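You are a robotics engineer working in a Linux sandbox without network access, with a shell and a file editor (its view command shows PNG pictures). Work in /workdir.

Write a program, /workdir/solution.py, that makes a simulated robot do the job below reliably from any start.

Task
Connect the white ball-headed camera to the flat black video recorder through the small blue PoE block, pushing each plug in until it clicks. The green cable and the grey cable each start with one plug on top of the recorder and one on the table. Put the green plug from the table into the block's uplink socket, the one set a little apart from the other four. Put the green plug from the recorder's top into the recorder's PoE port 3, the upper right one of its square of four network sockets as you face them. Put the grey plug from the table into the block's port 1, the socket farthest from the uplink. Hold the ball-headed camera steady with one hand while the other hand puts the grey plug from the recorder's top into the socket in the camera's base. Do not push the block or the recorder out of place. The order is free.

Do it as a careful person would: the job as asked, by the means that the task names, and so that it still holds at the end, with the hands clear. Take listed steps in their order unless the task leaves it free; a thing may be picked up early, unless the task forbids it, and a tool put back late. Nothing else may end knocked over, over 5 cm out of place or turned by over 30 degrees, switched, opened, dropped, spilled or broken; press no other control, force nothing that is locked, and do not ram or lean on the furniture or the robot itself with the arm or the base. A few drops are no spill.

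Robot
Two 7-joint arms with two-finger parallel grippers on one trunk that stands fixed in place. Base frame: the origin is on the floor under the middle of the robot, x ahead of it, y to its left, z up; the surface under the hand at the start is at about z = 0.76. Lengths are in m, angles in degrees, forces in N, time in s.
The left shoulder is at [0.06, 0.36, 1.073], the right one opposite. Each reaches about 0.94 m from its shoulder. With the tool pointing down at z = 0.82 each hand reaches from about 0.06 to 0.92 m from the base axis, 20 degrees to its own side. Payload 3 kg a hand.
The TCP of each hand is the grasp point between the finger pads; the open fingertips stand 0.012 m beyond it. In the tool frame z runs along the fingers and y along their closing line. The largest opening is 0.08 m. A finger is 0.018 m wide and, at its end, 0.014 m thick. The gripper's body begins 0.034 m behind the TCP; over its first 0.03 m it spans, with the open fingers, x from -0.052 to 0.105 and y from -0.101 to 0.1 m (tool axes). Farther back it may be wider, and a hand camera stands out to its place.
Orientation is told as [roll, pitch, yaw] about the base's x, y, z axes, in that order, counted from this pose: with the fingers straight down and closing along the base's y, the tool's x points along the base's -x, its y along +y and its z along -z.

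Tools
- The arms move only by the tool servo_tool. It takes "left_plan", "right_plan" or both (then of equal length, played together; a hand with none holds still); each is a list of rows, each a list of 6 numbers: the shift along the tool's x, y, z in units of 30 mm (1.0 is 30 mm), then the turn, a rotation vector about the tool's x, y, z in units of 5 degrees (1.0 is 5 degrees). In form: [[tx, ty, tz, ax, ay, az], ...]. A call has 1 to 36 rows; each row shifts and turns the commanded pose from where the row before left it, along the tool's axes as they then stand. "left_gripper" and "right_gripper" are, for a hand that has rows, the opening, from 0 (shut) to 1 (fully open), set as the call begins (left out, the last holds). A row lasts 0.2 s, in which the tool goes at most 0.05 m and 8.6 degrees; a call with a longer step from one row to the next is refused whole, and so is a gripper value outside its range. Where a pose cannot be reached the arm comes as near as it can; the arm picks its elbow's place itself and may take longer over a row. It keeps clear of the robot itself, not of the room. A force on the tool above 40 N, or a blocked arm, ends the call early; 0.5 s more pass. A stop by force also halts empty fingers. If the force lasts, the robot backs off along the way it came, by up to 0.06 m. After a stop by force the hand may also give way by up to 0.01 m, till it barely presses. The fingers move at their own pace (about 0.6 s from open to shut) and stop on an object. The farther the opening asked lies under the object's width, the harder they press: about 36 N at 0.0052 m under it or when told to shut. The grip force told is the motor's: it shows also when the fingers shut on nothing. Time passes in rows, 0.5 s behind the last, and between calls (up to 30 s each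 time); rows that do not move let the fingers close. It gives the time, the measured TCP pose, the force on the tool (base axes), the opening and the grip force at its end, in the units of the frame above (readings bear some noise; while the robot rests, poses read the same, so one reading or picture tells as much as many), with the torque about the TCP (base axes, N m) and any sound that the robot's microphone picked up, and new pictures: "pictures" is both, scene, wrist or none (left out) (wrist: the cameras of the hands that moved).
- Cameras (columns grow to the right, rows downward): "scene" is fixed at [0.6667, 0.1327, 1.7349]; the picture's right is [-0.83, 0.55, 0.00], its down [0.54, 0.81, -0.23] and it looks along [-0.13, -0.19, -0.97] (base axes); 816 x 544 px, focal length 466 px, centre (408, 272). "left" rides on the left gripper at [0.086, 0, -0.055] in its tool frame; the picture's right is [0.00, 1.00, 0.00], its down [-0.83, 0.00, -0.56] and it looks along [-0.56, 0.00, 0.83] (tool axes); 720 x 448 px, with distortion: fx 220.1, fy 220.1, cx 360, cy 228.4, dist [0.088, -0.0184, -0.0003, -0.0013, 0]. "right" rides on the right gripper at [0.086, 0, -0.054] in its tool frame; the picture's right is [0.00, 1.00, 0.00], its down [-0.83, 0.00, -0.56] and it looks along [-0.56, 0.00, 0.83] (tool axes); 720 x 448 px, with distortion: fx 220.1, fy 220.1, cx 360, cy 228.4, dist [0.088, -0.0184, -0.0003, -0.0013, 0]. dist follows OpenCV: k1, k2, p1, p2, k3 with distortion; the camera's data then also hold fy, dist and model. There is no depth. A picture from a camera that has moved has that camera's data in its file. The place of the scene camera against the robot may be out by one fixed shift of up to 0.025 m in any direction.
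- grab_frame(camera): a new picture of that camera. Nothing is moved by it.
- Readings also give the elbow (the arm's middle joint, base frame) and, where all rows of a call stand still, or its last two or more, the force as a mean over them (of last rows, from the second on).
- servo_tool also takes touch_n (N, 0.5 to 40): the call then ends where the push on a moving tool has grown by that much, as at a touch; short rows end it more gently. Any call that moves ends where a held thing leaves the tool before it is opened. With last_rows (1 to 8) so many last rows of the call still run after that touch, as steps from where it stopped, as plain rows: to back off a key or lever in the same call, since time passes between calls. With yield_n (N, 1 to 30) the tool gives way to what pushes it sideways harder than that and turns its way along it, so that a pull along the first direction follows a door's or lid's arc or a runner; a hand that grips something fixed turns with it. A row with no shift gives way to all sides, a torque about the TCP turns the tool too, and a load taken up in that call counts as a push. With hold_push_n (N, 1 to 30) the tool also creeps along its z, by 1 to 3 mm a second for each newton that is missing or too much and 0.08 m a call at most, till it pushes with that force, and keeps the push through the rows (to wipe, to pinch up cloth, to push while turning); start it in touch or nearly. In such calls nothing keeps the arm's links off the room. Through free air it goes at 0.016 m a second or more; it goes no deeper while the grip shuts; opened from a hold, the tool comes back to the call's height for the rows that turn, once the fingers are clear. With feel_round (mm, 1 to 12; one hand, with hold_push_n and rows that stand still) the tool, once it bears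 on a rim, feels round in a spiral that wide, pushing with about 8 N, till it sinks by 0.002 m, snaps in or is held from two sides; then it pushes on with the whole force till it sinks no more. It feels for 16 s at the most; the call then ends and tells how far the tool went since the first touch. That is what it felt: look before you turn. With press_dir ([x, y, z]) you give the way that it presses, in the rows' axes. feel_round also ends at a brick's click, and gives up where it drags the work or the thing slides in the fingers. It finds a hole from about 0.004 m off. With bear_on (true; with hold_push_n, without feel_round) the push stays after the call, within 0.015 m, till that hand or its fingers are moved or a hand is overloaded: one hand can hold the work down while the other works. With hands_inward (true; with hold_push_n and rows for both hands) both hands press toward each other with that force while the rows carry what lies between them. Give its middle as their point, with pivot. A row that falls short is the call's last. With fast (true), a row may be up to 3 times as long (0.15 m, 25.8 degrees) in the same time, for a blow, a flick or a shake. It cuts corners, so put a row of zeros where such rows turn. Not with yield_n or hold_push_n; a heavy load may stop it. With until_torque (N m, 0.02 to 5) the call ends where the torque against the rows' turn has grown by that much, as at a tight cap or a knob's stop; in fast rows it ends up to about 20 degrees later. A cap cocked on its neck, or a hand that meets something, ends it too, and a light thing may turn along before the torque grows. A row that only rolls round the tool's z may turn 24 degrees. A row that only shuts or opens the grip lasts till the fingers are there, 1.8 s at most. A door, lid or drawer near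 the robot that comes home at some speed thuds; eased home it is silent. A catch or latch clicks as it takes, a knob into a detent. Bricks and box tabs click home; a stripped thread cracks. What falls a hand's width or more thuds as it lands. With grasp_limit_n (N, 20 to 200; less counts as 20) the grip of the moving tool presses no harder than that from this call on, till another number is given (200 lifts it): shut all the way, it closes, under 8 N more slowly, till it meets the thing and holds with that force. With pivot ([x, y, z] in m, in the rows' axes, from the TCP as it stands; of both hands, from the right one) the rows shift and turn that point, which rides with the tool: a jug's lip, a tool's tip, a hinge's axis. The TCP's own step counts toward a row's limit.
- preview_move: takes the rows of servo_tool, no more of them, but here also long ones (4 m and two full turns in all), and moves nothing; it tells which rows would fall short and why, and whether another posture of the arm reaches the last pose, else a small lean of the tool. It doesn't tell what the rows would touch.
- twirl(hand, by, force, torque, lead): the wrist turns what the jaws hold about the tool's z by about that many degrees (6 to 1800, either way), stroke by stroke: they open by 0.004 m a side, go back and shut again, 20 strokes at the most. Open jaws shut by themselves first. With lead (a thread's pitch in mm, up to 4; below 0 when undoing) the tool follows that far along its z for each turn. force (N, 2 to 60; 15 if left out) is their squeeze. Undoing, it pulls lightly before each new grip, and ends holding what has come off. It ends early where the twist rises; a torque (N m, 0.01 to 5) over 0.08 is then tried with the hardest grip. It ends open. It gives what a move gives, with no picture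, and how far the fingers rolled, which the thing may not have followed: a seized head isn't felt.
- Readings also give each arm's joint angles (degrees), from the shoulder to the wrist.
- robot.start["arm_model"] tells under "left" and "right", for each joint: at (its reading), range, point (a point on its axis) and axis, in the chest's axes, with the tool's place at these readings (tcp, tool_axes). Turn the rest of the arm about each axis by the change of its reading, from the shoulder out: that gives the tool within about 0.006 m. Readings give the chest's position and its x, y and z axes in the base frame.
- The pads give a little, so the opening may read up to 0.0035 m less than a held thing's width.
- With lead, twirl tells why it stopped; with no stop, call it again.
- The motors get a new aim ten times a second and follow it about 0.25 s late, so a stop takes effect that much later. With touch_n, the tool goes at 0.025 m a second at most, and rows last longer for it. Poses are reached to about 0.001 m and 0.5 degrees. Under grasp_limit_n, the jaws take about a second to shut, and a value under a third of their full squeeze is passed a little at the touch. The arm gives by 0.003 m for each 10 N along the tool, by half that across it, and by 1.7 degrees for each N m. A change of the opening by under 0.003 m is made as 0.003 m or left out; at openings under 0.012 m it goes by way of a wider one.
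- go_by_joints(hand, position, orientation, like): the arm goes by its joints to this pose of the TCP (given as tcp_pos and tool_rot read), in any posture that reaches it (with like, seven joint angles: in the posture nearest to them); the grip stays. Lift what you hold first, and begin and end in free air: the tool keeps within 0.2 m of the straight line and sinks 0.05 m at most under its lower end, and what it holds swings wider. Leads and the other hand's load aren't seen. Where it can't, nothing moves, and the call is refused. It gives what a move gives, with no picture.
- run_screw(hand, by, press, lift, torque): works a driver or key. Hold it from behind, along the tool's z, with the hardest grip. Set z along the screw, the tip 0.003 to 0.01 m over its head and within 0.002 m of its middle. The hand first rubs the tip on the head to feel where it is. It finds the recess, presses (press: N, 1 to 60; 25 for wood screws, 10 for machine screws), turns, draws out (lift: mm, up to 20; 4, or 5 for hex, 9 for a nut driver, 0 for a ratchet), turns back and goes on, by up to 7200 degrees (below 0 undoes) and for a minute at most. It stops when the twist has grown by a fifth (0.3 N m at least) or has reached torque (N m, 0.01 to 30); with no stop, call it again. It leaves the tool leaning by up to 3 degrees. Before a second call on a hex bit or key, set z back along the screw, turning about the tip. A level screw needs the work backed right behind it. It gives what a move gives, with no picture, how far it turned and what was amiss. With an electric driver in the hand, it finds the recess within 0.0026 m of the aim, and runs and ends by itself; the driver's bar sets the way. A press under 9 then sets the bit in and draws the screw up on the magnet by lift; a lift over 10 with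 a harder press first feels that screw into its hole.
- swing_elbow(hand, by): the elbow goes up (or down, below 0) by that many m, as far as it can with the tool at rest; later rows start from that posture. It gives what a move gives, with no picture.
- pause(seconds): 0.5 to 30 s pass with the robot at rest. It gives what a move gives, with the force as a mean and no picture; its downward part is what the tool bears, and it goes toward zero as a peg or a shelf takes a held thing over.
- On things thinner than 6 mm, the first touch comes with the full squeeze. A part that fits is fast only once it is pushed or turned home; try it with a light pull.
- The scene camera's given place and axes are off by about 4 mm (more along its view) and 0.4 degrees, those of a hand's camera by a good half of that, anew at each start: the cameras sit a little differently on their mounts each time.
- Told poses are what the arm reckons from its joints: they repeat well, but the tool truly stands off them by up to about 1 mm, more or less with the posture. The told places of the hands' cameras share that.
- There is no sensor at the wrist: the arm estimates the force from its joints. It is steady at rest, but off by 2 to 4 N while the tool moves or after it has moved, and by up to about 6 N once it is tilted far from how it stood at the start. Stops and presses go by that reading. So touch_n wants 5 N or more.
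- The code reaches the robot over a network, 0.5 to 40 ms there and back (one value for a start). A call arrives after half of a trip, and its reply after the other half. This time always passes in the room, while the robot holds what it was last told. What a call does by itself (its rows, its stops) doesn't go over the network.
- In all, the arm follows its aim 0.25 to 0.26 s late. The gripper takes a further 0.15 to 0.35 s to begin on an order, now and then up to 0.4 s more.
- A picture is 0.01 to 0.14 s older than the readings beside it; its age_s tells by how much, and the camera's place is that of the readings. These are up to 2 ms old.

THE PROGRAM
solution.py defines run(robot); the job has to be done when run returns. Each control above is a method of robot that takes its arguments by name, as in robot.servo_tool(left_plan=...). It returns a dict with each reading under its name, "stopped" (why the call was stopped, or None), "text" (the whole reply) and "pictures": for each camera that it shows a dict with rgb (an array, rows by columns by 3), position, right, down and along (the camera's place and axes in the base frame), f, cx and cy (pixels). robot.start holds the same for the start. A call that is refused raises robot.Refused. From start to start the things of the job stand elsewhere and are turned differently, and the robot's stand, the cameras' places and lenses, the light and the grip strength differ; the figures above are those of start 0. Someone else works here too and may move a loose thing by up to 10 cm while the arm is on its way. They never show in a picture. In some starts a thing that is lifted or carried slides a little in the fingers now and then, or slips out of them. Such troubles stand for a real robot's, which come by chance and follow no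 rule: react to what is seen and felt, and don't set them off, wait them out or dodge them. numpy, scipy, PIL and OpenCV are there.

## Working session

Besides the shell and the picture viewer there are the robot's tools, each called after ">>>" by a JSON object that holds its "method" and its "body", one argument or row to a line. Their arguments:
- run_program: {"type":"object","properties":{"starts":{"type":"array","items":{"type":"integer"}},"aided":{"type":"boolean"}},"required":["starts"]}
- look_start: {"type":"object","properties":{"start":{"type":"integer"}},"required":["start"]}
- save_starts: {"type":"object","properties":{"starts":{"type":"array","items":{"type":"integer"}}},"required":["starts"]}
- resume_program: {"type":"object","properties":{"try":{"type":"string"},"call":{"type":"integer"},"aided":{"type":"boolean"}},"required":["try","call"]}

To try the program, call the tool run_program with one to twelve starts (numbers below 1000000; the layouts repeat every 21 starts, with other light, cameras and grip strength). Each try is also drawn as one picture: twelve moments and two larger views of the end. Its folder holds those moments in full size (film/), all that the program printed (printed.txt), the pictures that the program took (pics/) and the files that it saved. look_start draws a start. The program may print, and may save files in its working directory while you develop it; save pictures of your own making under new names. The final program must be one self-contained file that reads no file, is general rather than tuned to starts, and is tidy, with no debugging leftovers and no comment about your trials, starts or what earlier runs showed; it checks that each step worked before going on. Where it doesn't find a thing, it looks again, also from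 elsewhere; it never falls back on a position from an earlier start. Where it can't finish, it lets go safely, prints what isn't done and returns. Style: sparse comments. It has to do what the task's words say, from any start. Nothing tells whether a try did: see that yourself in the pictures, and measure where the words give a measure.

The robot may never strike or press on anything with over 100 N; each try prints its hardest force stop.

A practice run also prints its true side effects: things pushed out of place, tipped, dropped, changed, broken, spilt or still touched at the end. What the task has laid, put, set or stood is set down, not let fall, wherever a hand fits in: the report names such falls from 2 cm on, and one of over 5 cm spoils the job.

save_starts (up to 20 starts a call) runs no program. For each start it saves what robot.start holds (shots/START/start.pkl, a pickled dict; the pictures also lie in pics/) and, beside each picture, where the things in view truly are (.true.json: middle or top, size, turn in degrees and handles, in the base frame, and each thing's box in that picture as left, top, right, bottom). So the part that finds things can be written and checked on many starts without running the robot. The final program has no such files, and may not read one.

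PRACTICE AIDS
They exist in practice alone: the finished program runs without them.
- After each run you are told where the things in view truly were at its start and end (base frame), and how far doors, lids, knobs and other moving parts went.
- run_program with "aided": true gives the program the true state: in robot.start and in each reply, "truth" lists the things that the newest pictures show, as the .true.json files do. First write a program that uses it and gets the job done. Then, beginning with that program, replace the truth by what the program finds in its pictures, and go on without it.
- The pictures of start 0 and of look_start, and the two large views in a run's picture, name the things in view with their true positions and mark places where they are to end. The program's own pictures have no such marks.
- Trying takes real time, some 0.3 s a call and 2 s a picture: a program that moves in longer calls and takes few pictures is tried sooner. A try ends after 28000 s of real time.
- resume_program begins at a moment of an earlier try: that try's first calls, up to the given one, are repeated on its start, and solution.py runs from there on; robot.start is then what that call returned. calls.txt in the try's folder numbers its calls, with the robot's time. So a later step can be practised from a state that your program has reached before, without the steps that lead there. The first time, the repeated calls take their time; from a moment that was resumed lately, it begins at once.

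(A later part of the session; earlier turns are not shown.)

```bash
cd /workdir && cat runs/042_start211/log.txt | cut -c1-200 | tail -120; ls runs/042_start211 runs/042_start211/pics | head -150
```

```text
held [-0. -0.04 0. -0.01 0.05 0. ] nose [-0. -0.04 0.02] 0.71 1.0
track camera [655.07 -34.87 771.24 167.61 -0.16 -0.05] 0.78 2 0.16
grip 15 -5.4 2.3 0.0 10.2
STRAIGHTEN 20.4 15 0.0
go right 349.1 [698.83 -44.48 789.42 167.61 15. 0. ] err [ 0.27 0.48 -0.12] 0.2 F [-0.9 -1.6 0.6] 0.0122 37.0    
go right 353.0 [698.83 -44.48 761.42 167.61 15. 0. ] err [ 2.27 0.68 15.58] 0.4 F [-10.7 -5. 28. ] 0.0122 37.6    
go right 354.9 [698.83 -44.48 790.42 167.61 15. 0. ] err [ 0.47 -0.02 -0.02] 0.3 F [ 0.8 0.6 -0.4] 0.0122 37.6    
PIC 69 right [('first grey plug', [694, -44, 778], 168, 90), ('camera port', [646, -34, 771], 167, 90)]
held [-0.03 0.1 0.92 0.01 1.15 -0. ] nose [-0.03 0.1 1.38] 0.8 1.0
go right 357.0 [712.42 -21.89 821.76 167.82 14.84 0.08] err [ 0.18 -0.21 0.14] 0.2 F [ 1.1 -0.5 -0.5] 0.0122 37.2    
PIC 70 right [('first grey plug', [707, -21, 809], 168, 90), ('camera port', [646, -34, 771], 167, 90)]
held [-0. 0.09 0.02 0.03 0.08 -0. ] nose [-0. 0.1 0.06] 0.73 0.86
go right 359.4 [701.7 -70.64 821.66 167.79 14.84 0.08] err [0.2 0.14 0.24] 0.2 F [-0.1 0.4 -0.4] 0.0122 36.7    
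PIC 71 right [('first grey plug', [698, -70, 809], 168, 90), ('camera port', [646, -34, 771], 167, 90)]
held [ 0.04 -0.12 -1.16 -0.02 0.46 0. ] nose [ 0.04 -0.13 -0.98] 0.7 0.92
track camera [655.09 -35.96 771.33 166.97 -0.12 -0.08] 0.91 2 0.23
grip 15 1.7 3.0 1.7 10.8
STRAIGHTEN 13.3 14 0.0
go right 362.8 [698.58 -46.02 789.32 166.97 14. 0. ] err [-0.18 -0.18 0.18] 0.2 F [-0.8 -0.7 -1.4] 0.0122 36.7    
go right 366.7 [698.58 -46.02 761.32 166.97 14. 0. ] err [ 1.52 0.82 15.78] 0.4 F [-9.1 -6.5 31.2] 0.0122 37.2    
go right 368.6 [698.58 -46.02 790.32 166.97 14. 0. ] err [-0.18 0.22 0.38] 0.2 F [-1. -1.9 -2.9] 0.0122 36.9    
PIC 72 right [('first grey plug', [694, -45, 778], 167, 90), ('camera port', [646, -34, 771], 166, 90)]
held [-0.04 0.05 1.24 0. 1.3 -0. ] nose [-0.05 0.05 1.75] 0.79 1.0
go right 370.7 [712.6 -23.65 821.32 167.18 14.88 0.05] err [-0.1 -0.35 0.38] 0.1 F [ 0.3 -1. -2.5] 0.0122 36.8    
PIC 73 right [('first grey plug', [708, -23, 809], 167, 91), ('camera port', [646, -34, 771], 166, 90)]
held [-0. 0.07 0.03 0.03 0.21 -0. ] nose [-0. 0.08 0.11] 0.76 0.93
go right 373.1 [701.34 -72.29 821.14 167.15 14.88 0.05] err [ 0.66 0.09 -0.14] 0.1 F [ 0.1 -0.1 0.5] 0.0122 37.0    
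PIC 74 right [('first grey plug', [697, -71, 809], 167, 91), ('camera port', [646, -35, 771], 166, 90)]
held [ 0. -0.17 -0.02 -0.03 -0.05 0. ] nose [ 0. -0.18 -0.04] 0.72 0.93
track camera [654.72 -36.38 771.02 166.44 -0.09 -0.05] 0.86 2 0.21
grip 15 2.5 3.1 0.6 8.9
STRAIGHTEN 12.5 13 0.0
go right 376.7 [697.95 -46.8 789.22 166.44 13. 0. ] err [-0.25 0.1 0.38] 0.3 F [-0.8 -2.4 -0.4] 0.0122 36.7    
go right 380.6 [697.95 -46.8 761.22 166.44 13. 0. ] err [ 1.65 0.2 15.68] 0.1 F [-8.2 -5.3 31.1] 0.0122 37.0    
go right 382.5 [697.95 -46.8 790.22 166.44 13. 0. ] err [ 0.25 -0.4 0.18] 0.3 F [ 0.8 -0.8 0.3] 0.0122 37.2    
PIC 75 right [('first grey plug', [694, -46, 778], 166, 90), ('camera port', [646, -35, 771], 166, 90)]
held [-0. 0.1 0.15 0.01 0.82 -0. ] nose [-0. 0.1 0.47] 0.82 1.0
go right 384.7 [712.35 -24.57 820.64 166.63 14.91 0.08] err [-0.35 -0.23 0.06] 0.3 F [ 0.8 -0.7 -1.3] 0.0122 37.1    
PIC 76 right [('first grey plug', [707, -24, 808], 167, 92), ('camera port', [646, -35, 771], 166, 90)]
held [-0. 0.1 0.08 0.04 0.42 -0. ] nose [-0. 0.12 0.25] 0.75 0.93
go right 387.1 [700.64 -73.08 820.35 166.59 14.91 0.09] err [-0.14 0.28 0.25] 0.3 F [ 1.4 -2.1 -1.3] 0.0122 36.6    
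PIC 77 right [('first grey plug', [696, -72, 808], 167, 92), ('camera port', [646, -35, 771], 166, 90)]
held [ 0. -0.16 -0.01 -0.03 -0.07 0. ] nose [ 0. -0.18 -0.04] 0.72 0.93
track camera [654.85 -37.11 771.09 165.84 -0.08 -0.07] 0.81 2 0.19
grip 15 3.2 3.2 0.6 8.5
TROUBLE the plug sits badly in the fingers
go left 389.4 [587.94 -19.06 816.54 -5.66 19.96 -14.96] err [-0.74 -0.04 1.16] 0.3 F [-0.3 -0.1 -0.3] 0.0799 0.1    
go left 390.9 [569.78 -1.69 871.02 -5.66 19.96 -14.96] err [-0.18 1.09 0.08] 0.2 F [ 0.4 0.3 -1.5] 0.0799 0.0    
go left 393.2 [540.69 225.65 929.96 -5.66 19.96 -14.96] err [-0.39 -0.05 0.34] 0.1 F [ 0.8 -0.2 -0.5] 0.0799 0.0    
go left 395.7 [ 450. 420. 1000. 0. -0. 0.] err [0.2 0.9 0.5] 0.1 F [ 0.5 -0.2 0.2] 0.0799 0.1    
go right 404.1 [ 659.64 -224.38 847. 2.31 20. 0. ] err [-0.14 -0.22 -0.1 ] 0.4 F [-0.6 -3.1 -1.1] 0.0122 36.9    
go right 406.8 [ 659.64 -224.38 824. 2.31 20. 0. ] err [ 0.26 -0.32 1. ] 0.3 F [-0.2 -2.7 1.3] 0.0122 37.0 stopped in row 10 (right hand): the force on the tool changed by as much as was asked; the co
go right 408.9 [ 659.9 -224.7 825. 2.6 19.8 0. ] err [-0.2 0. -0.1] 0.5 F [ 1. -3. -0.3] 0.0722 0.1    
go right 411.1 [ 694.87 -223.29 850. 2.6 19.8 -0. ] err [-0.07 0.09 -0.1 ] 0.5 F [-1. -1. -0.6] 0.0722 0.0    
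go right 412.9 [ 694.86 -223.31 850.03 2.6 19.8 0. ] err [-0.16 0.21 -0.13] 0.5 F [-1.2 -1. -0.7] 0.0799 0.0    
go right 414.4 [ 694.86 -223.31 900.03 2.6 19.8 0. ] err [-0.36 -0.19 -0.33] 0.5 F [-1.6 -1.9 -1.8] 0.0799 0.0    
go right 417.9 [ 450. -420. 1000. 0. -0. 0.] err [-1.9 1.2 -0.8] 0.5 F [ 1.1 -1.8 -1.6] 0.0799 0.1    
go left 421.2 [ 620. 210. 1000. 0. -8. 0.] err [-0.2 0.5 -0.2] 0.4 F [-0.6 0.6 0.5] 0.0799 0.0    
go right 424.5 [ 620. -210. 1000. 0. -8. 0.] err [-0.9 0.1 -0.7] 0.7 F [ 2. -1.1 -1.6] 0.0799 0.1    
PIC 78 left 
PIC 79 right 
find PoE block [872.8 200.97 761.63 0.24 -0. 0. ] 0.9
find recorder [ 806.61 -323.08 759.91 35.12 0. -0. ] 0.66
find camera [591.88 -21.72 760.83 165.73 0. 0. ] 0.69
plug grey [825.15 246.14 764.98 -2.44 -0. -0. ] 0.83
plug green [825.7 156.28 764.97 3.79 -0. 0. ] 0.82
plug grey [ 683.87 -208.61 811.98 26.29 -0. 0. ] 0.91
connect the grey plug from the recorder in the camera right 20
go left 434.4 [ 450. 420. 1000. 0. -0. 0.] err [0.4 0.5 0.3] 0.2 F [ 0.4 -0.5 -0.7] 0.0799 0.1    
go right 437.3 [ 728.7 -186.46 871.98 26.29 -0. 0. ] err [0.4 0.16 0.22] 0.2 F [-0.3 -0.4 0.3] 0.048 0.0    
PIC 80 right [('first grey plug', [684, -209, 813], 26, 90)]
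pick [ 683.96 -209.35 812.21 25.21 -0. 0. ] 0.9 grey
room 0 20 -0.0
go right 440.3 [ 676.67 -212.78 840.07 25.21 20. 0. ] err [0.13 0.68 0.23] 0.2 F [-2.4 -1.7 -0.2] 0.028 0.1    
grasp 20
go right 442.2 [ 676.67 -212.78 823.07 25.21 20. 0. ] err [-0.17 0.58 -0.27] 0.2 F [ 1. -1.7 -0.1] 0.028 0.1    
go right 444.0 [ 676.66 -212.82 823.07 25.22 20.02 0.01] err [-0.16 0.52 0.03] 0.2 F [ 0.3 -1.3 0.9] 0.0125 37.0    
PIC 81 right [('first grey plug', [684, -209, 812], 26, 89)]
held [ 0.03 0.12 -0.59 0.04 -0.37 -0. ] nose [ 0.03 0.13 -0.73] 0.69 1.0
grip 15 -5.4 4.5 -3.0 7.2
go right 451.3 [711.5 -52.04 819.56 165.58 20.37 -0.1 ] err [ 0.5 -0.06 -0.16] 0.6 F [-0.7 0.3 -0.4] 0.0125 37.5    
go left 454.1 [557.37 208.92 930. -14.27 20. -15. ] err [-0.47 0.48 0.3 ] 0.1 F [ 0.4 0.3 -0.5] 0.0799 0.1    
go left 456.8 [569.78 3.13 876.32 -14.27 20. -15. ] err [0.42 0.17 0.68] 0.2 F [1.1 0.8 0.2] 0.0799 0.1    
PIC 82 left 
hold [593.15 -21.66 760.08 165.72 -0. 0. ] 0.97 20
go left 457.9 [577.46 -5.12 852.87 -14.28 20. -15. ] err [0.04 0.62 0.63] 0.1 F [1. 0.3 0. ] 0.0799 0.0    
go left 460.7 [587.71 -18.41 816.56 -14.28 20. -15. ] err [0.19 0.11 1.04] 0.2 F [0.7 0.7 0.7] 0.0799 0.1    
go left 462.2 [587.7 -18.35 816.58 -14.24 19.98 -14.97] err [-0.2 -0.15 1.12] 0.3 F [-0.2 -1.3 2.3] 0.0687 37.1    
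go right 463.7 [711.18 -25.79 818.8 165.58 20.37 -0.1 ] err [-0.08 0.29 0. ] 0.4 F [-0.1 -2.2 -2.2] 0.0125 37.4    
PIC 83 right [('first grey plug', [703, -24, 807], 165, 90), ('camera port', [646, -35, 771], 166, 90)]
held [-0. -0.31 -0.05 0.04 -0.06 -0. ] nose [-0. -0.29 -0.07] 0.68 0.94
go right 466.0 [698.78 -74.55 818.84 165.54 20.42 -0.1 ] err [-0.18 -0.05 0.86] 0.2 F [ 2.7 -1.2 -0.4] 0.0125 37.0    
PIC 84 right [('first grey plug', [691, -73, 808], 165, 90), ('camera port', [646, -35, 771], 166, 90)]
held [-0. -0.2 0.02 -0.02 0.14 -0. ] nose [-0. -0.21 0.08] 0.71 0.93
track camera [654.49 -36.93 771.06 165.85 -0.06 -0.06] 0.73 2 0.18
grip 15 -5.3 4.5 -2.9 7.0
go right 468.4 [695.68 -47.73 782.36 165.71 20.22 -0.16] err [0.22 0.13 0.14] 0.3 F [ 0.1 -2.2 -1.6] 0.0125 37.1    
PIC 85 right [('first grey plug', [688, -45, 771], 165, 90), ('camera port', [646, -35, 771], 166, 90)]
held [-0. 0.23 -0.01 -0.06 -0.05 -0. ] nose [-0. 0.21 -0.03] 0.76 1.0
track camera [654.97 -37.02 771.39 165.89 -0.1 -0.05] 0.73 3 0.17
centre [-0.16 0.04] 1.0
grip 15 -5.3 4.5 -2.9 7.4
go right 469.8 [687.53 -45.21 783.45 165.81 20.23 -0.16] err [-0.63 0.21 -0.15] 0.4 F [-0.4 0.4 -0.8] 0.0125 37.0    
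go right 471.5 [680.75 -43.5 781.74 165.81 20.23 -0.16] err [ 1.95 -0.4 0.46] 0.2 F [ 1. -0.4 -1.4] 0.0125 37.1    
PUSH 4 nose [ 2. -0.05 -0.76] reached 2.0 lag 2.0 shoved 0.0 F [-1.06 0.15 -1.4 ] 0
go right 473.0 [676.87 -42.53 781.73 165.81 20.23 -0.16] err [0.43 0.13 0.07] 0.2 F [ 1.1 -1.5 -1.5] 0.0125 36.9    
PUSH 8 nose [ 7.61 -0.18 -1.15] reached 7.6 lag 0.4 shoved 0.0 F [-1.43 1.19 -1.5 ] 0
go right 474.7 [671.05 -41.07 781.72 165.81 20.23 -0.16] err [ 0.45 -0.13 -0.32] 0.2 F [ 2.7 -0.2 -0.2] 0.0125 36.5    
PUSH 14 nose [13.52 0.07 -1.54] reached 13.5 lag 0.5 shoved 0.0 F [-2.67 -0.46 -0.2 ] 0
go right 475.8 [670.08 -40.82 781.72 165.81 20.23 -0.16] err [ 0.62 -0.18 -0.22] 0.2 F [ 2.5 1.2 -2.8] 0.0125 36.7  snap  
PUSH 15 nose [14.37 0.07 -1.39] reached 14.4 lag 0.6 shoved 0.0 F [-2.13 -1.77 -2.81] 1
go left 477.5 [587.7 -18.35 816.58 -14.24 19.98 -14.97] err [0. 0.55 1.22] 0.2 F [ 1. 0.6 -0.4] 0.0798 0.2    
go left 479.0 [572.32 1.55 871.05 -14.24 19.98 -14.97] err [-0.02 0.05 0.85] 0.2 F [-0.7 -0.3 0. ] 0.0798 0.1    
go left 481.3 [543.22 228.86 929.95 -14.24 19.98 -14.97] err [-0.22 0.44 0.55] 0.1 F [ 0.3 0.7 -1.2] 0.0798 0.2    
go left 483.8 [ 450. 420. 1000. 0. -0. 0.] err [ 0.1 1. -0.1] 0.2 F [0. 0. 0.2] 0.0798 0.1    
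go right 485.3 [670.09 -40.79 781.75 165.83 20.25 -0.19] err [ 0.41 0.19 -0.25] 0.2 F [ 1.6 -0.3 -1.1] 0.0244 0.0    
go right 486.9 [670.09 -40.79 831.75 165.83 20.25 -0.19] err [ 0.01 -0.41 0.05] 0.2 F [ 1.2 0.5 -0.8] 0.0244 0.1    
go right 495.9 [ 450. -420. 1000. 0. -0. 0.] err [0.7 0. 0.3] 0.1 F [ 2.5 -2.2 -1.5] 0.0244 0.0    
go left 497.0 [ 450. 420. 1000. 0. -0. 0.] err [ 0.2 0.7 -0.1] 0.2 F [ 0.1 0.2 -0.2] 0.0798 0.1    
go right 498.1 [ 450. -420. 1000. 0. -0. 0.] err [0.7 0. 0.3] 0.1 F [ 2.3 -2.2 -1.2] 0.0244 0.2    
runs/042_start211:
calls.txt
film
film.png
log.txt
pics
printed.txt
solution.py
v001.pkl
v001.png
v002.pkl
v002.png
v003.pkl
v003.png
v004.pkl
v004.png
v005.pkl
v005.png
v006.pkl
v006.png
v007.pkl
v007.png
v008.pkl
v008.png
v009.pkl
v009.png
v010.pkl
v010.png
v011.pkl
v011.png
v012.pkl
v012.png
v013.pkl
v013.png
v014.pkl
v014.png
v015.pkl
v015.png
v016.pkl
v016.png
v017.pkl
v017.png
v018.pkl
v018.png
v019.pkl
v019.png
v020.pkl
v020.png
v021.pkl
v021.png
v022.pkl
v022.png
v023.pkl
v023.png
v024.pkl
v024.png
v025.pkl
v025.png
v026.pkl
v026.png
v027.pkl
v027.png
v028.pkl
v028.png
v029.pkl
v029.png
v030.pkl
v030.png
v031.pkl
v031.png
v032.pkl
v032.png
v033.pkl
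v033.png
v034.pkl
v034.png
v035.pkl
v035.png
v036.pkl
v036.png
v037.pkl
v037.png
v038.pkl
v038.png
v039.pkl
v039.png
v040.pkl
v040.png
v041.pkl
v041.png
v042.pkl
v042.png
v043.pkl
v043.png
v044.pkl
v044.png
v045.pkl
v045.png
v046.pkl
v046.png
v047.pkl
v047.png
v048.pkl
v048.png
v049.pkl
v049.png
v050.pkl
v050.png
v051.pkl
v051.png
v052.pkl
v052.png
v053.pkl
v053.png
v054.pkl
v054.png
v055.pkl
v055.png
v056.pkl
v056.png
v057.pkl
v057.png
v058.pkl
v058.png
v059.pkl
v059.png
v060.pkl
v060.png
v061.pkl
v061.png
v062.pkl
v062.png
v063.pkl
v063.png
v064.pkl
v064.png
v065.pkl
v065.png
v066.pkl
v066.png
v067.pkl
v067.png
v068.pkl
v068.png
v069.pkl
v069.png
v070.pkl
v070.png
v071.pkl
v071.png
```

```bash
cd /workdir && cat dev/p6_arm.py dev/p5_find.py
```

```text
# ---------------------------------------------------------------- the arms

class Trouble(Exception):
    """A step did not work."""


class Rig:
    """The robot and its latest readings."""

    def __init__(self, robot):
        self.robot, self.reading, self.clicks = robot, robot.start, 0

    def servo(self, **arguments):
        try:
            self.reading = self.robot.servo_tool(**arguments)
        except self.robot.Refused as refusal:
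            raise Trouble(f"a move was refused: {refusal}")
        self.clicks += "snap" in str(self.reading.get("heard", ""))
        return not self.reading["stopped"]


class Arm:
    FLANGE, WRIST_OFFSET, REACH = 0.207, 0.088, 0.712
    GRIP_POINT = (-4, 0, 0)
    BODY = np.array([(x, y, -34) for x in (-52, -10, 35) for y in range(-100, 101, 25)]
                    + [(x, y, -38) for x in (70, 105) for y in (-22, 22)]) * MM
    UNDERSIDE = np.vstack([BODY, np.array([(x, y, 12) for x in (-25, 9) for y in (-30, 0, 30)]) * MM])

    def __init__(self, rig, hand):
        self.rig, self.hand = rig, hand
        self.side = 1 if hand == "left" else -1
        self.shoulder = np.add(rig.reading["chest position"], rig.reading["arm_model"][hand]["point"][0])
        self.eye = Eye(rig.reading["pictures"][hand], self.at(), self.width())
        self.aim = self.at()
        self.held, self.least_lean, self.steadies = None, 0, False

    @classmethod
    def hull(cls, opening):
        """Points on the body and on the outside of the fingers, short of the tips that skim the surface."""
        h = 40 * opening
        fingers = [(x, side * y, z) for x in (-9, 9) for side in (-1, 1) for y, z in ((h + 14, 6), (h + 26, -19))]
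        return np.vstack([cls.BODY, np.array(fingers) * MM])

    def at(self):
        roll, pitch, yaw = self.rig.reading[self.hand + "_tool_rot"]
        return tool(self.rig.reading[self.hand + "_tcp_pos"], yaw, -pitch, roll)

    def width(self):
        return self.rig.reading[self.hand + "_width"]

    def empty(self):
        return self.width() < 0.009

    def force(self):
        return np.array(self.rig.reading[self.hand + "_force"])

    def reaches(self, T):
        way = place(T, -self.FLANGE * EZ) - self.shoulder
        along = way @ T[:3, 2]
        return np.hypot(along, np.sqrt(way @ way - along ** 2) - self.WRIST_OFFSET) < self.REACH

    def stance(self, T):
        """Place, yaw, lean and roll, with the yaw counted the way round that the wrist can turn."""
        yaw, lean, roll = angles(T @ tool())
        middle = -60 * self.side
        return np.r_[T[:3, 3], middle + wrap(yaw - middle), lean, roll]

    def between(self, start, goal, pace):
        a, b = self.stance(start), self.stance(goal)
        count = int(1.6 * max(apart(start, goal) / pace, np.linalg.norm((b - a)[3:]) / 8)) + 1
        eased = (1 - np.cos(np.linspace(0, np.pi, count + 1)[1:])) / 2
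        return [tool(v[:3], *v[3:]) for v in a + eased[:, None] * (b - a)]

    def row(self, goal):
        """The servo counts in tenths of a millimetre, so the aim is kept in such steps too."""
        step = inv(self.aim) @ goal
        shift, turn = step[:3, 3].round(4), Rotation.from_matrix(step[:3, :3]).as_rotvec(degrees=True).round(1)
        step[:3, 3], step[:3, :3] = shift, Rotation.from_rotvec(turn, degrees=True).as_matrix()
        self.aim = self.aim @ step
        return np.r_[shift / 0.03, turn / 5].tolist()

    def go(self, *goals, pace=0.045, grip=None, rest=0, give=0.008, **options):
        """Moves through the poses and tells whether the hand arrived."""
        path = (self.aim,) + goals
        rows = [self.row(T) for A, B in zip(path, path[1:]) for T in self.between(A, B, pace)] + [[0.0] * 6] * rest
        if grip is not None:
            options[self.hand + "_gripper"] = grip
        ran = all(self.rig.servo(**{self.hand + "_plan": rows[i:i + 36]}, **options) for i in range(0, len(rows), 36))
        arrived = ran and apart(self.at(), self.aim) < give and turn_between(self.at(), self.aim) < 3
        log("go", self.hand, self.rig.reading["t"], self.stance(path[-1]) * [1e3, 1e3, 1e3, 1, 1, 1], "err", (self.at() - path[-1])[:3, 3] / MM, round(turn_between(self.at(), self.aim), 1), "F", self.force(), self.width(), self.rig.reading[self.hand + "_grasp_force"], self.rig.reading["stopped"] or "", self.rig.reading.get("heard", ""), "" if arrived else "SHORT", [l for l in self.rig.reading["text"].splitlines() if not l.startswith(("t:", "left", "right", "chest", "heard"))] or "")  #DEV
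        if not arrived:
            self.aim = self.at()
        if self.held is not None and self.empty():
            raise Trouble("the plug slipped out of the fingers")
        return arrived

    def move(self, *goals, **options):
        """Moves through free air; where the hand comes to rest corrects the reckoning of its aim."""
        if not self.go(*goals, **options):
            raise Trouble(f"the {self.hand} hand was stopped on its way")
        if options.get("rest") and "touch_n" not in options and np.linalg.norm(self.force()) < 6:
            miss = inv(self.aim) @ self.at()
            turn = Rotation.from_matrix(miss[:3, :3]).as_rotvec()
            miss[:3, 3] *= 1.0 if np.linalg.norm(miss[:3, 3]) > 0.0015 else 0.3
            miss[:3, :3] = Rotation.from_rotvec(turn * (1.0 if np.linalg.norm(turn) > 0.02 else 0.2)).as_matrix()
            self.aim = self.aim @ miss

    def travel(self, goal, height, **options):
        self.move(at_least(self.aim, height), at_least(goal, height), goal, **options)

    def fingers(self, opening):
        self.go(grip=opening, rest=4)

    def park(self):
        with contextlib.suppress(Trouble):
            self.travel(tool((0.45, 0.42 * self.side, 1.0)), 0.95)

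    def lean_on_plug(self):
        return angles(inv(self.held) @ tool())[1]

    def slant(self):
        """How far the held plug's nose has to point up for the hand to keep its least lean."""
        return self.least_lean - self.lean_on_plug()

    def holding(self, plug):
        """The hand's pose that puts the held plug's nose where it is at this pose."""
        return plug @ nudges((0, 0, 0, 0, max(self.slant(), 0), 0), NOSE * EX)[0] @ inv(self.held)

    def look(self):
        picture = self.rig.robot.grab_frame(camera=self.hand)
        dump(self, picture)  #DEV
        return self.eye.view(picture["pictures"][self.hand], self.at(), self.width())

    def look_at_plug(self, view, least=0.5):
        """Measures how the plug sits in the fingers; tells whether it was made out."""
        was, pivot, fits = view.hand @ self.held, self.GRIP_POINT, []
        for pitch in range(-30, 31, 4):
            guess, score = search(RIBBED_PLUG, was @ nudges((0, 0, 0, 0, pitch, 0), pivot)[0], [view], 0.6, pivot,
                                  y=(0.5, 0.5), z=(6, 0.25), pitch=(2, 0.5))
            T, share = fit(PLUG_FRONT, guess, [view], (0, 0.4, 0.5, 0, 2, 0.3), pivot, (1.5, 1.25))
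            fits.append((score + 0.2 * share - 0.002 * turn_between(guess, was) - 8 * apart(guess, was), share, T))
        score, share, T = max(fits, key=lambda found: found[0])
        log("held", show(inv(was) @ T), "nose", place(inv(was) @ T, NOSE * MM * EX) / MM - NOSE * EX, round(score, 2), round(share, 2))  #DEV
        seen = score > least and share > least + 0.1
        if seen:
            self.held = inv(view.hand) @ T
        self.hide_plug(view)
        return seen

    def hide_plug(self, view):
        for low, high in PLUG_BOXES:
            view.cover(place(view.hand @ self.held, corners(low, high)))


# ---------------------------------------------------------------- finding

def scan(edges, views, z, yaws, step, count, favour_near=0):
    """The places on the table where the pictures, laid out on the plane at z, best match a flat outline."""
    xs, ys = np.arange(0.3, 1.12, step), np.arange(-0.62, 0.62, step)
    grid = np.stack(np.meshgrid(xs, ys, [z], indexing="ij"), -1)[:, :, 0]
    field, weight = 0, 0
    for view in views:
        uv = view.project(grid)
        flat = cv2.GaussianBlur(np.sqrt(sample(view.grey, uv) + 10), (0, 0), 0.8)
        g = np.dstack([cv2.Sobel(flat, -1, 0, 1), cv2.Sobel(flat, -1, 1, 0)]) / 8
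        g /= cv2.dilate(np.linalg.norm(g, axis=2), np.ones((5, 5)))[..., None] + 0.1
        free = cv2.erode(sample(view.free, uv), np.ones((5, 5)))
        free *= (np.linalg.norm(grid - view.camera[:3, 3], axis=2).astype(np.float32) / 0.75) ** -favour_near
        field, weight = field + g * free[..., None], weight + free
    field = field / (weight[..., None] + 1)
    edges = np.array(edges)[:, :, :2]
    points = np.concatenate([edges[:, 0] * (1 - t) + edges[:, 1] * t for t in (0.17, 0.5, 0.83)]) * MM / step
    normals = np.tile(edges[:, 2] / np.linalg.norm(edges[:, 2], axis=1, keepdims=True), (3, 1))
    half = int(np.linalg.norm(points, axis=1).max()) + 2
    scores = []
    for yaw in yaws:
        R = pose(yaw=yaw)[:2, :2]
        kernel = np.zeros((2 * half + 1, 2 * half + 1, 2), np.float32)
        np.add.at(kernel, tuple(np.round(points @ R.T).astype(int).T + half), normals @ R.T / len(points))
        scores.append(sum(cv2.filter2D(field[..., k], -1, kernel[..., k], borderType=cv2.BORDER_CONSTANT)
                          for k in (0, 1)))
    best, turn = np.max(scores, 0), np.argmax(scores, 0)
    peaks = np.argwhere(best >= cv2.dilate(best, np.ones((min(half, 15),) * 2)))
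    peaks = peaks[np.argsort(-best[tuple(peaks.T)])[:count]]
    return [pose((xs[i], ys[j], z), yaws[turn[i, j]]) for i, j in peaks]


def tint(points, views):
    """The typical colour at these points, with the white of the fingers as (1, 1, 1)."""
    seen = []
    for view in views:
        uv = view.project(points)
        seen.append((sample(view.rgb, uv) / view.white)[sample(view.free, uv) > 0.99])
    seen = np.concatenate(seen)
    return np.median(seen, 0) + 0.01 if len(seen) > 3 else np.zeros(3)


def patch(x, y, z):
    return np.array(list(itertools.product(np.linspace(-x, x, 5), np.linspace(-y, y, 5), [z]))) * MM


class Device:
    """A thing with sockets. Its pose has the origin on the table under its middle."""
    turns = (0,)
    least_lean, best_lean, press, wedge_depth = 4, 14, 0.0, 11.5
    spacing, least_share = 0.02, 0.55
    pose = None

    def socket(self, where):
        return self.pose @ pose(np.array(where) * MM)

    def overlap(self, points, margin):
        """How far the points must rise to pass over the thing."""
        x, y, z = np.abs(place(inv(self.pose), points)).T / MM
        return max((((x < a + margin) & (y < b + margin)) * (h + margin - z)).max() for a, b, h in self.bulk) * MM

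    def find(self, views):
        """Looks over the whole table."""
        span = (3 * self.step / MM, 0.6 * self.step / MM)
        tops = scan(self.top, views, TABLE + self.height, self.yaws, self.step, 12)
        guesses = [raised(T, -self.height) for T in tops]
        guesses = [T for T in guesses if self.looks_right(tint(place(T, self.patch), views))]
        guesses = [search(self.body, T @ pose(yaw=turn), views, 1.0, x=span, y=span)
                   for T in guesses for turn in self.turns]
        guesses = [(guess, 0.0) for guess, _ in sorted(guesses, key=lambda g: -g[1])[:3]]
        best, found = self.least, None
        for guess, trust in guesses + [(self.pose, 0.05)] * (self.pose is not None):
            guess = pose((*guess[:2, 3], TABLE), heading(guess))
            for x, y, yaw in ((3, 3, 5), (45, 12, 0), (3, 3, 3)):
                guess, _ = search(self.body, guess, views, 0.8, x=(x, 1), y=(y, 1), yaw=(yaw, 1))
            T, _ = fit(self.body, guess, views, (4, 4, 1, 0, 0, 3))
            score = agreement(self.body, T[None], views, 1.0)[0] + trust
            if score > best:
                best, found = score, T
        log("find", self.name, show(found), round(best, 2))  #DEV
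        if found is not None:
            self.pose = found
        return found is not None

    def track(self, views, where, reach, turn):
        """Measures the pose anew from close pictures, if the socket is within reach (mm) of where it was.

        The fit has to beat those one socket further on, or it may have caught a neighbour."""
        step = max(reach / 8, 0.5)
        guess = pose((*self.pose[:2, 3], TABLE), heading(self.pose))
        guess, _ = search(self.face, guess, views, 0.5 + step / 2, where,
                          x=(reach, 2 * step), y=(reach, step), z=(2, step), yaw=(turn, 2))
        guesses = [shifted(guess, y=k * self.spacing) for k in (0, -1, 1)]
        (T, share), *rivals = [fit(self.face, guess, views, (2, 2, 1, 0.15, 0.15, 1.5), where) for guess in guesses]
        log("track", self.name, show(T @ pose(np.array(where) * MM)), round(share, 2), len(views), round(max(r for _, r in rivals), 2))  #DEV
        found = share > max(self.least_share, *(rival - 0.03 for _, rival in rivals))
        if found:
            self.pose = T
        return found

    def centre(self, view, where):
        """Corrects the socket's place across the line of sight from the picture that also shows the plug."""
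        T, share = fit(MOUTH, self.socket(where), [view], (0, 0.6, 0.6, 0, 0, 0), reaches=(1.75, 1.25))
        log("centre", show(inv(self.socket(where)) @ T)[1:3], round(share, 2))  #DEV
        if share > 0.5:
            self.pose = T @ pose(-np.array(where) * MM)

    def pushed(self, arm, where):
        """Follows the thing as a plug shoves it; a heavy or held one stays put."""


class Block(Device):
    name, height, step, least, yaws = "PoE block", 0.03, 0.003, 0.5, np.arange(-90, 90, 4)
    top, body, face, patch = BLOCK_TOP, Model(BLOCK_TOP), BLOCK_FACE, patch(30, 50, 30)
    bulk = [(40, 63, 30)]
    press, wedge_depth = 0.7, 8

    @staticmethod
    def looks_right(c):
        return c[2] > 1.08 * c[0]

    def pushed(self, arm, where):
        view = arm.look()
        arm.hide_plug(view)
        guess, _ = search(self.face, self.pose, [view], 0.5, where, x=(8, 1), y=(2, 0.5), yaw=(4, 1))
        self.pose, _ = fit(self.face, guess, [view], (2, 1, 0.15, 0, 0, 1.5), where)


class Recorder(Device):
    name, height, step, least, yaws = "recorder", RECORDER_HEIGHT, 0.005, 0.36, np.arange(-90, 90, 2)
    top, body, face, patch = RECORDER_TOP, Model(RECORDER_TOP), RECORDER_FACE, patch(120, 160, 47)
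    bulk = [(143, 188, 47)]
    spacing = 0.017

    @staticmethod
    def looks_right(c):
        return 0.6 * c.max() < c.min() and c.max() < 0.7 and c[2] < c[0]

    def under(self, T):
        x, y, _ = place(inv(self.pose), T[:3, 3])
        return abs(x) < 0.1425 and abs(y) < 0.1875


class Turret(Device):
    name, height, step, least, yaws, turns = "camera", 0.015, 0.003, 0.6, [0], range(0, 360, 12)
    top, body, face, patch = ring((0, 0, 0), TurretShape.BASE, EZ), TurretBody(), TurretFront(), patch(20, 20, 40)
    bulk = [(38, 34, 90), (62, 48, 23)]
    least_lean, best_lean, least_share = 15, 20, 0.3

    @staticmethod
    def looks_right(c):
        return c.min() > 0.5


def plug_colour(T, view):
    boot = np.array([(x, y, 4) for x in (-9, -6, -3) for y in (-4, 4)] + [(-14, 0, 3), (-18, 0, 3)]) * MM
    c = tint(place(T, boot), [view])
    if c[1] > 1.1 * max(c[0], c[2]):
        return "green"
    return "grey" if c.min() > max(0.7 * c.max(), 0.45) else None


def green_light(view, points):
    """The brightness in the channel in which both kinds of cord stand out."""
    return np.sqrt(sample(view.rgb, view.project(points))[..., 1] + 10)


def plug_likeness(T, view):
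    """The correlation of the picture with a bright plug that has a white nose and a cord."""
    x, y = np.meshgrid(np.arange(-42, 36.1, 1.5), np.arange(-12, 12.1))
    half = np.interp(x, (-23, -12, -10, 2, 3), (2.8, 5.3, 6.7, 6.7, 6))
    shape = np.clip(np.minimum(half - abs(y), NOSE + 0.5 - x) / 3 + 0.5, 0, 1)
    points = place(T, np.dstack([x, y, np.full_like(x, 2)]) * MM)
    light = green_light(view, points)
    used = (sample(view.free, view.project(points)) > 0.99) & (x >= -30)
    nose = tint(place(shifted(T, 0.014), patch(5, 3, 3)), [view])
    cord = np.median(np.ptp(light[:, x[0] < -28], axis=0))
    if used.mean() < 0.6 or nose[1] > 1.28 * nose[0] or cord < 0.3 * np.ptp(light):
        return 0.0
    return np.corrcoef(shape[used], light[used])[0, 1]


def fit_plug(guess, views, reach, turn):
    """The plug's pose, a score up to 1 and its colour, from the nearest picture that shows the place."""
    middle = guess[None, :3, 3]
    view = min(views, key=lambda view: apart(view.camera, guess) - sample(view.free, view.project(middle))[0])
    guess, _ = search(PLUG, guess, [view], 0.8, x=(reach, 1), y=(reach, 1), yaw=(turn, 2.5))
    T, _ = fit(PLUG, guess, [view], (2, 2, 0.5, 0, 0, 4))
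    return T, (plug_likeness(T, view) + agreement(PLUG, T[None], [view], 0.6)[0]) / 2, plug_colour(T, view)


def find_plugs(views, recorder):
    """Pose, score and colour of what looks like a plug on the table or on the recorder."""
    found = []
    for z in (TABLE + PLUG_HEIGHT, TABLE + RECORDER_HEIGHT + PLUG_HEIGHT):
        on_top = z > TABLE + RECORDER_HEIGHT
        for guess in scan(PLUG.edges / MM, views, z + 0.003, np.arange(0, 360, 10), 0.0016, 30, favour_near=12):
            if recorder.under(guess) == on_top:
                found.append(fit_plug(raised(guess, -0.003), views, 4, 10))
    for T, score, colour in found: colour and score > 0.7 and log("plug", colour, show(T), round(score, 2))  #DEV
    return found


def trace_cord(plug, view):
    """Poses along the cord behind a lying plug, at those places where nothing else lies beside it."""
    probe = np.array([[(x, y, 0) for x in range(-18, -2, 3)] for y in (0, -5.5, 5.5)]) * MM
    sides = np.array([(0, side * y, 0) for side in (-1, 1) for y in range(10, 32, 2)]) * MM
    T, cord = raised(shifted(plug, -0.02), -0.002), []
    for _ in range(30):
        ways = [T @ pose(yaw=turn) for turn in range(-30, 31, 3)]
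        light = green_light(view, np.array([place(way, probe) for way in ways])).mean(2)
        ridge = light[:, 0] - light[:, 1:].mean(1)
        if ridge.max() < 1.0:
            break
        T = shifted(ways[ridge.argmax()], -0.008)
        if np.ptp(green_light(view, place(T, sides))) < 0.7 * ridge.max():
            cord.append(T)
    return cord
```

```bash
cd /workdir && grep -n "connect the grey plug from the recorder" runs/042_start211/log.txt; awk '/connect the grey plug from the recorder/{f=1} f' runs/042_start211/log.txt | cut -c1-190 | head -120
```

```text
230:connect the grey plug from the recorder in the camera right 20
461:connect the grey plug from the recorder in the camera right 20
connect the grey plug from the recorder in the camera right 20
go left 206.2 [ 450. 420. 1000. 0. -0. 0.] err [0.2 0.3 0.4] 0.3 F [-0.4 1.2 0.2] 0.0799 0.1    
go right 209.3 [ 717. -222.33 871.87 1.74 -0. 0. ] err [-0.1 0.43 -0.37] 0.1 F [-0.2 -1.4 -1.2] 0.0479 0.0    
PIC 43 right [('first grey plug', [667, -224, 812], 2, 91)]
pick [ 667.69 -224.06 811.14 2.31 -0. 0. ] 0.91 grey
room 0 20 -0.0
go right 212.4 [ 659.64 -224.38 839. 2.31 20. 0. ] err [-0.54 -0.52 0.1 ] 0.2 F [-2. -1.3 -0.2] 0.0279 0.0    
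grasp 20
go right 214.3 [ 659.64 -224.38 822. 2.31 20. 0. ] err [-0.34 -0.12 -0.3 ] 0.1 F [-0.4 -1.5 -1.8] 0.0279 0.1    
go right 216.0 [ 659.66 -224.34 822.06 2.31 19.99 0.03] err [-0.36 -0.16 -0.36] 0.1 F [-1.4 -2. -1.1] 0.0125 37.4    
PIC 44 right [('third poe port', [625, -294, 791], 35, 90), ('first grey plug', [667, -224, 812], 2, 91)]
held [-0.02 -0.11 0.65 -0.03 1.28 0. ] nose [-0.03 -0.12 1.15] 0.71 1.0
grip 15 -3.8 4.2 -4.2 6.2
go right 225.1 [715.37 -33.58 818.5 174.33 18.82 0.1 ] err [-0.37 0.38 -0.2 ] 0.1 F [ 0.3 -2.9 -0.7] 0.0122 37.4    
go left 227.8 [556.81 204.14 930. -5.69 20. -15. ] err [ 0.29 -0.04 -0.2 ] 0.3 F [ 0.7 0.7 -0.7] 0.0799 0.1    
go left 230.5 [566.96 0.03 876.59 -5.69 20. -15. ] err [ 0.04 -0.23 -0.39] 0.2 F [ 0.6 -0.1 0. ] 0.0799 0.1    
PIC 45 left 
hold [593.78 -21.41 760.07 174.31 -0. 0. ] 0.97 20
go left 231.7 [575.8 -7.39 852.86 -5.69 20. -15. ] err [ 0. 0.19 -0.06] 0.2 F [0.1 1.1 0.1] 0.0799 0.2    
go left 234.3 [587.92 -19. 816.56 -5.69 20. -15. ] err [0.18 0.1 0.74] 0.2 F [0.1 0.4 2.3] 0.0798 0.1    
go left 236.0 [587.94 -19.06 816.54 -5.66 19.96 -14.96] err [0.16 0.26 0.76] 0.3 F [ 0. -1. 2.7] 0.0704 36.6    
go right 237.5 [711.14 -8.09 817.46 174.32 18.82 0.1 ] err [-0.54 0.29 -0.16] 0.2 F [-1.6 -0.1 -0.4] 0.0122 36.7    
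PIC 46 right [('first grey plug', [705, -7, 805], 174, 104), ('camera port', [648, -27, 771], 174, 90)]
held [ 1.06 0.01 -3.78 0. 15.16 -0. ] nose [0.28 0.01 2.1 ] 0.75 1.0
go right 239.9 [705.86 -57.8 817.41 174.32 15. 0.1 ] err [ 0.14 -0.2 -0.01] 0.2 F [-0.5 -1.8 0.1] 0.0122 37.6    
PIC 47 right [('first grey plug', [700, -58, 803], 174, 104), ('camera port', [648, -27, 771], 174, 90)]
held [ 0.13 0.02 -1.07 0.03 4.58 -0. ] nose [0.06 0.03 0.73] 0.78 0.83
track camera [656.29 -27.54 770.63 174.39 -0.11 0.01] 0.75 2 0.28
grip 15 15.9 4.8 5.1 4.9
STRAIGHTEN -0.9 23 0.0
go right 242.9 [702.05 -32.03 790.06 174.39 23. 0. ] err [-0.55 0.13 0.34] 0.4 F [0.9 1.1 0.3] 0.0122 37.0    
go right 246.8 [702.05 -32.03 762.06 174.39 23. 0. ] err [ 0.65 1.53 15.04] 0.5 F [-9.7 -3.2 30.1] 0.0122 36.3    
go right 248.7 [702.05 -32.03 791.06 174.39 23. 0. ] err [-0.35 0.03 -0.26] 0.3 F [ 0.5 -2.7 -3. ] 0.0122 37.1    
PIC 48 right [('first grey plug', [695, -32, 779], 175, 93), ('camera port', [647, -27, 771], 174, 90)]
held [-0.26 -0.08 2.64 -0.01 3.43 0. ] nose [-0.3 -0.09 3.99] 0.7 1.0
go right 250.9 [712.83 -8.13 821.26 174.38 19.46 0.12] err [-0.13 -0.07 -0.36] 0.2 F [ 0.1 -2.7 -0.6] 0.0122 36.6    
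PIC 49 right [('first grey plug', [706, -8, 809], 174, 89), ('camera port', [648, -28, 771], 173, 90)]
held [ 0. -0.01 -0.01 -0. 0.02 0. ] nose [ 0. -0.01 -0. ] 0.73 1.0
go right 253.2 [707.93 -57.9 821.28 174.38 19.44 0.12] err [-0.33 0.4 0.02] 0.2 F [ 2.1 -0.8 0.3] 0.0122 36.7    
PIC 50 right [('first grey plug', [701, -57, 809], 174, 89), ('camera port', [648, -28, 771], 173, 90)]
held [ 0. -0. -0.01 0.01 0.04 -0. ] nose [0. 0. 0.01] 0.67 0.86
track camera [656.42 -28.52 770.99 173.39 -0.07 -0.05] 0.71 2 0.16
grip 15 -4.5 2.5 -0.6 9.3
go right 255.6 [700.53 -33.82 784.61 173.4 19.43 0.06] err [-0.33 0.32 0.09] 0.2 F [ 0.1 -2.6 0.8] 0.0122 37.7    
PIC 51 right [('first grey plug', [694, -33, 772], 173, 90), ('camera port', [647, -28, 771], 173, 90)]
held [-0. 0.02 0.04 -0. 0.09 0. ] nose [-0. 0.01 0.07] 0.77 1.0
track camera [656.59 -28.53 771.14 173.39 -0.1 -0.06] 0.71 3 0.25
centre [0.37 0.11] 0.83
grip 15 -4.4 2.6 -0.6 9.5
go right 257.1 [691.69 -33.15 785.56 173.4 19.31 0.04] err [-0.39 0.15 0.24] 0.4 F [ 0.9 -1.9 -2.2] 0.0122 36.9    
go right 258.8 [684.74 -32.34 783.84 173.4 19.31 0.04] err [0.46 0.14 0.46] 0.2 F [ 0.6 -2.2 -0.2] 0.0122 37.6    
PUSH 4 nose [ 3.53 -0.22 -0.81] reached 3.5 lag 0.5 shoved 0.0 F [-0.85 2.12 -0.2 ] 0
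go right 260.3 [680.76 -31.88 783.84 173.4 19.31 0.04] err [ 1.84 -0.72 0.66] 0.5 F [ 3.9 -0.6 -0.1] 0.0122 37.0    
PUSH 8 nose [ 5.99 0.38 -0.77] reached 6.0 lag 2.0 shoved 0.0 F [-3.94 0.15 -0.11] 0
go right 262.0 [674.8 -31.19 783.83 173.4 19.31 0.04] err [ 5. -2.31 1.37] 0.9 F [12.4 -2.3 -1.9] 0.0122 37.1    
PUSH 14 nose [ 8.57 1.58 -0.29] reached 8.6 lag 5.4 shoved 0.0 F [-12.58 0.86 -1.92] 0
go right 264.7 [700.63 -34.18 785.57 173.4 19.31 0.04] err [-0.53 0.18 -0.27] 0.2 F [ 2.3 -2. 0.9] 0.0122 37.1    
go right 266.6 [713.37 -10.53 821.92 173.4 19.31 0.04] err [-0.57 -0.07 -0.12] 0.2 F [ 1.5 -2.9 -1.6] 0.0122 37.1    
PIC 52 right [('first grey plug', [708, -10, 808], 173, 89)]
held [ 0.06 0.17 -1.66 -0.06 0.76 0. ] nose [ 0.06 0.15 -1.37] 0.72 1.0
go right 269.0 [707.49 -60.01 823.65 173.46 18.56 0.04] err [-0.19 0.01 -0.25] 0.3 F [ 0.6 0.3 -1.5] 0.0122 37.6    
PIC 53 right [('first grey plug', [702, -60, 809], 174, 89)]
held [-0. -0.1 -0.02 -0.01 -0.04 -0. ] nose [-0. -0.1 -0.04] 0.69 0.92
track camera [653.72 -29.51 773.88 171.71 0.07 0. ] 0.6 2 0.26
grip 15 -3.7 2.6 1.3 13.9
STRAIGHTEN 18.7 24 0.0
go right 272.5 [699.34 -36.15 790.12 171.71 24. 0. ] err [-0.54 0.25 -0.22] 0.4 F [ 0.8 -0.3 -0.7] 0.0122 37.1    
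go right 276.4 [699.34 -36.15 762.12 171.71 24. 0. ] err [ 1.86 0.75 15.38] 0.5 F [-9.4 -5.9 30.5] 0.0122 37.0    
go right 278.3 [699.34 -36.15 791.12 171.71 24. 0. ] err [-0.24 0.05 -0.22] 0.4 F [-0.2 -1. -1.8] 0.0122 37.2    
PIC 54 right [('first grey plug', [692, -35, 778], 172, 92), ('camera port', [647, -30, 771], 172, 90)]
held [-0.05 -0.1 1.31 -0.02 3.23 0. ] nose [-0.08 -0.11 2.58] 0.69 1.0
go right 280.5 [711.66 -12.86 824.85 171.79 20.84 0.11] err [-0.36 -0.04 0.05] 0.2 F [-1. -2.1 -1.8] 0.0122 37.2    
PIC 55 right [('first grey plug', [706, -12, 812], 172, 89)]
held [-0. 0. 0.01 0. 0.09 -0. ] nose [-0. 0. 0.04] 0.71 1.0
go right 282.8 [704.43 -62.33 824.86 171.79 20.75 0.11] err [-0.33 0.23 -0.46] 0.1 F [ 1.4 0.4 -2.1] 0.0122 36.6    
PIC 56 right [('first grey plug', [698, -62, 811], 172, 89), ('camera port', [647, -30, 771], 171, 90)]
held [ 0. -0.01 -0. 0. 0.03 -0. ] nose [ 0. -0.01 0.01] 0.68 1.0
track camera [656.23 -30.94 771.52 171.51 -0.17 -0. ] 0.68 2 0.2
grip 15 -5.7 2.3 -0.1 10.3
go right 285.1 [700.5 -37.74 785.71 171.59 20.48 0.11] err [-0. -0.26 -0.21] 0.3 F [ 1.2 -1.4 -0.1] 0.0122 38.0    
PIC 57 right [('first grey plug', [695, -37, 773], 172, 89), ('camera port', [647, -30, 771], 171, 90)]
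held [-0. -0.02 0.02 -0.02 0.1 0. ] nose [-0. -0.02 0.06] 0.76 1.0
track camera [656.13 -30.89 771.43 171.55 -0.17 0. ] 0.7 3 0.18
centre [ 0.28 -0.17] 1.0
grip 15 -5.6 2.3 -0.1 10.0
go right 286.5 [691.45 -36.62 786.41 171.64 20.39 0.11] err [ 0.25 -0.18 0.79] 0.3 F [-1.7 0.5 -0.9] 0.0122 37.1    
go right 288.2 [684.53 -35.59 784.69 171.64 20.39 0.11] err [-0.03 -0.21 -0.39] 0.3 F [ 1. -0.2 -1.8] 0.0122 36.9    
PUSH 4 nose [ 3.95 0.27 -1.4 ] reached 3.9 lag 0.1 shoved 0.0 F [-1.01 0.05 -1.8 ] 0
go right 289.8 [680.57 -35. 784.68 171.64 20.39 0.11] err [ 1.63 -0.7 0.02] 0.5 F [ 4.8 -0.9 -2.1] 0.0122 36.9    
PUSH 8 nose [ 6.19 0.51 -1.11] reached 6.2 lag 1.8 shoved 0.0 F [-4.87 0.18 -2.11] 0
go right 291.5 [674.63 -34.12 784.67 171.64 20.39 0.11] err [ 4.67 -2.78 0.93] 0.8 F [13. -2. -3.] 0.0122 37.1    
PUSH 14 nose [ 8.8 1.82 -0.37] reached 8.8 lag 5.2 shoved 0.0 F [-13.14 0.07 -3.04] 0
go right 294.2 [700.35 -37.94 786.44 171.64 20.39 0.11] err [-0.25 -0.26 -0.44] 0.1 F [-1.1 0.3 -1.5] 0.0122 37.2    
go right 296.1 [713.81 -14.66 822.47 171.64 20.39 0.11] err [-0.01 0.06 -0.47] 0.1 F [-1. -1.8 -3.7] 0.0122 36.6    
PIC 58 right [('first grey plug', [708, -14, 809], 172, 89)]
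held [-0. 0.13 -0.03 -0.08 -0.14 0. ] nose [-0. 0.1 -0.09] 0.7 1.0
go right 298.4 [706.52 -63.98 822.48 171.72 20.52 0.11] err [ 0.08 -0.22 0.32] 0.2 F [-0.3 -1.2 -1.5] 0.0122 36.8    
PIC 59 right [('first grey plug', [701, -64, 810], 172, 89)]
held [ 0. -0.06 -0.01 -0.01 0.11 0. ] nose [ 0. -0.07 0.03] 0.69 1.0
track camera [656.09 -32.02 771.32 170.23 -0.14 -0.02] 0.79 2 0.22
grip 15 -5.6 2.3 -0.1 10.1
go right 300.8 [700.21 -39.73 785.52 170.42 20.45 0.09] err [ 0.19 0.23 -0.12] 0.1 F [ 1.3 -0.9 -0.7] 0.0122 36.9    
PIC 60 right [('first grey plug', [694, -39, 772], 171, 89), ('camera port', [647, -31, 771], 170, 90)]
held [-0. -0.03 0.01 -0.02 0.1 0. ] nose [-0. -0.04 0.05] 0.76 1.0
track camera [656.2 -32. 771.38 170.25 -0.15 -0.02] 0.8 3 0.21
centre [ 0.08 -0.02] 1.0
grip 15 -5.5 2.3 -0.1 10.2
go right 302.2 [691.41 -38.27 786.25 170.47 20.34 0.09] err [ 0.49 -0.23 -0.15] 0.2 F [ 1.3 -0.9 -0.6] 0.0122 36.6    
go right 303.9 [684.52 -37.09 784.53 170.47 20.34 0.09] err [-0.12 0.19 0.07] 0.2 F [-0.9 -0.1 -0.9] 0.0122 37.0    
PUSH 4 nose [ 4.19 -0.08 -1.04] reached 4.2 lag -0.2 shoved 0.0 F [ 0.87 0.25 -0.9 ] 0
go right 305.4 [680.57 -36.41 784.52 170.47 20.34 0.09] err [ 1.43 -0.99 0.38] 0.1 F [ 3.7 -2.1 -1.8] 0.0122 37.1    
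PUSH 8 nose [ 6.39 0.7 -0.91] reached 6.4 lag 1.6 shoved 0.0 F [-4. 1.44 -1.81] 0
go right 307.1 [674.66 -35.39 784.51 170.47 20.34 0.09] err [ 4.34 -2.41 1.09] 0.6 F [11.4 -2.8 -3.5] 0.0122 36.8    
PUSH 14 nose [ 9.18 1.5 -0.43] reached 9.2 lag 4.8 shoved 0.0 F [-11.7 0.83 -3.53] 0
go right 309.8 [700.28 -39.79 786.27 170.47 20.34 0.09] err [-0.58 0.39 -0.67] 0.1 F [ 0.7 -0.6 -0.7] 0.0122 36.2    
go right 311.7 [714.28 -16.85 822.61 170.47 20.34 0.09] err [-0.48 -0.05 0.19] 0.1 F [-0.2 -1.9 -0.8] 0.0122 36.7    
PIC 61 right [('first grey plug', [708, -16, 810], 170, 89)]
held [-0. 0.09 -0.03 0.02 -0.14 0. ] nose [-0. 0.1 -0.09] 0.7 1.0
go right 314.1 [705.86 -66.05 822.6 170.45 20.47 0.09] err [-0.96 0.05 -0.1 ] 0.1 F [ 0.3 -0.6 -2.1] 0.0122 37.0    
PIC 62 right [('first grey plug', [699, -65, 810], 170, 89), ('camera port', [647, -32, 771], 169, 90)]
```

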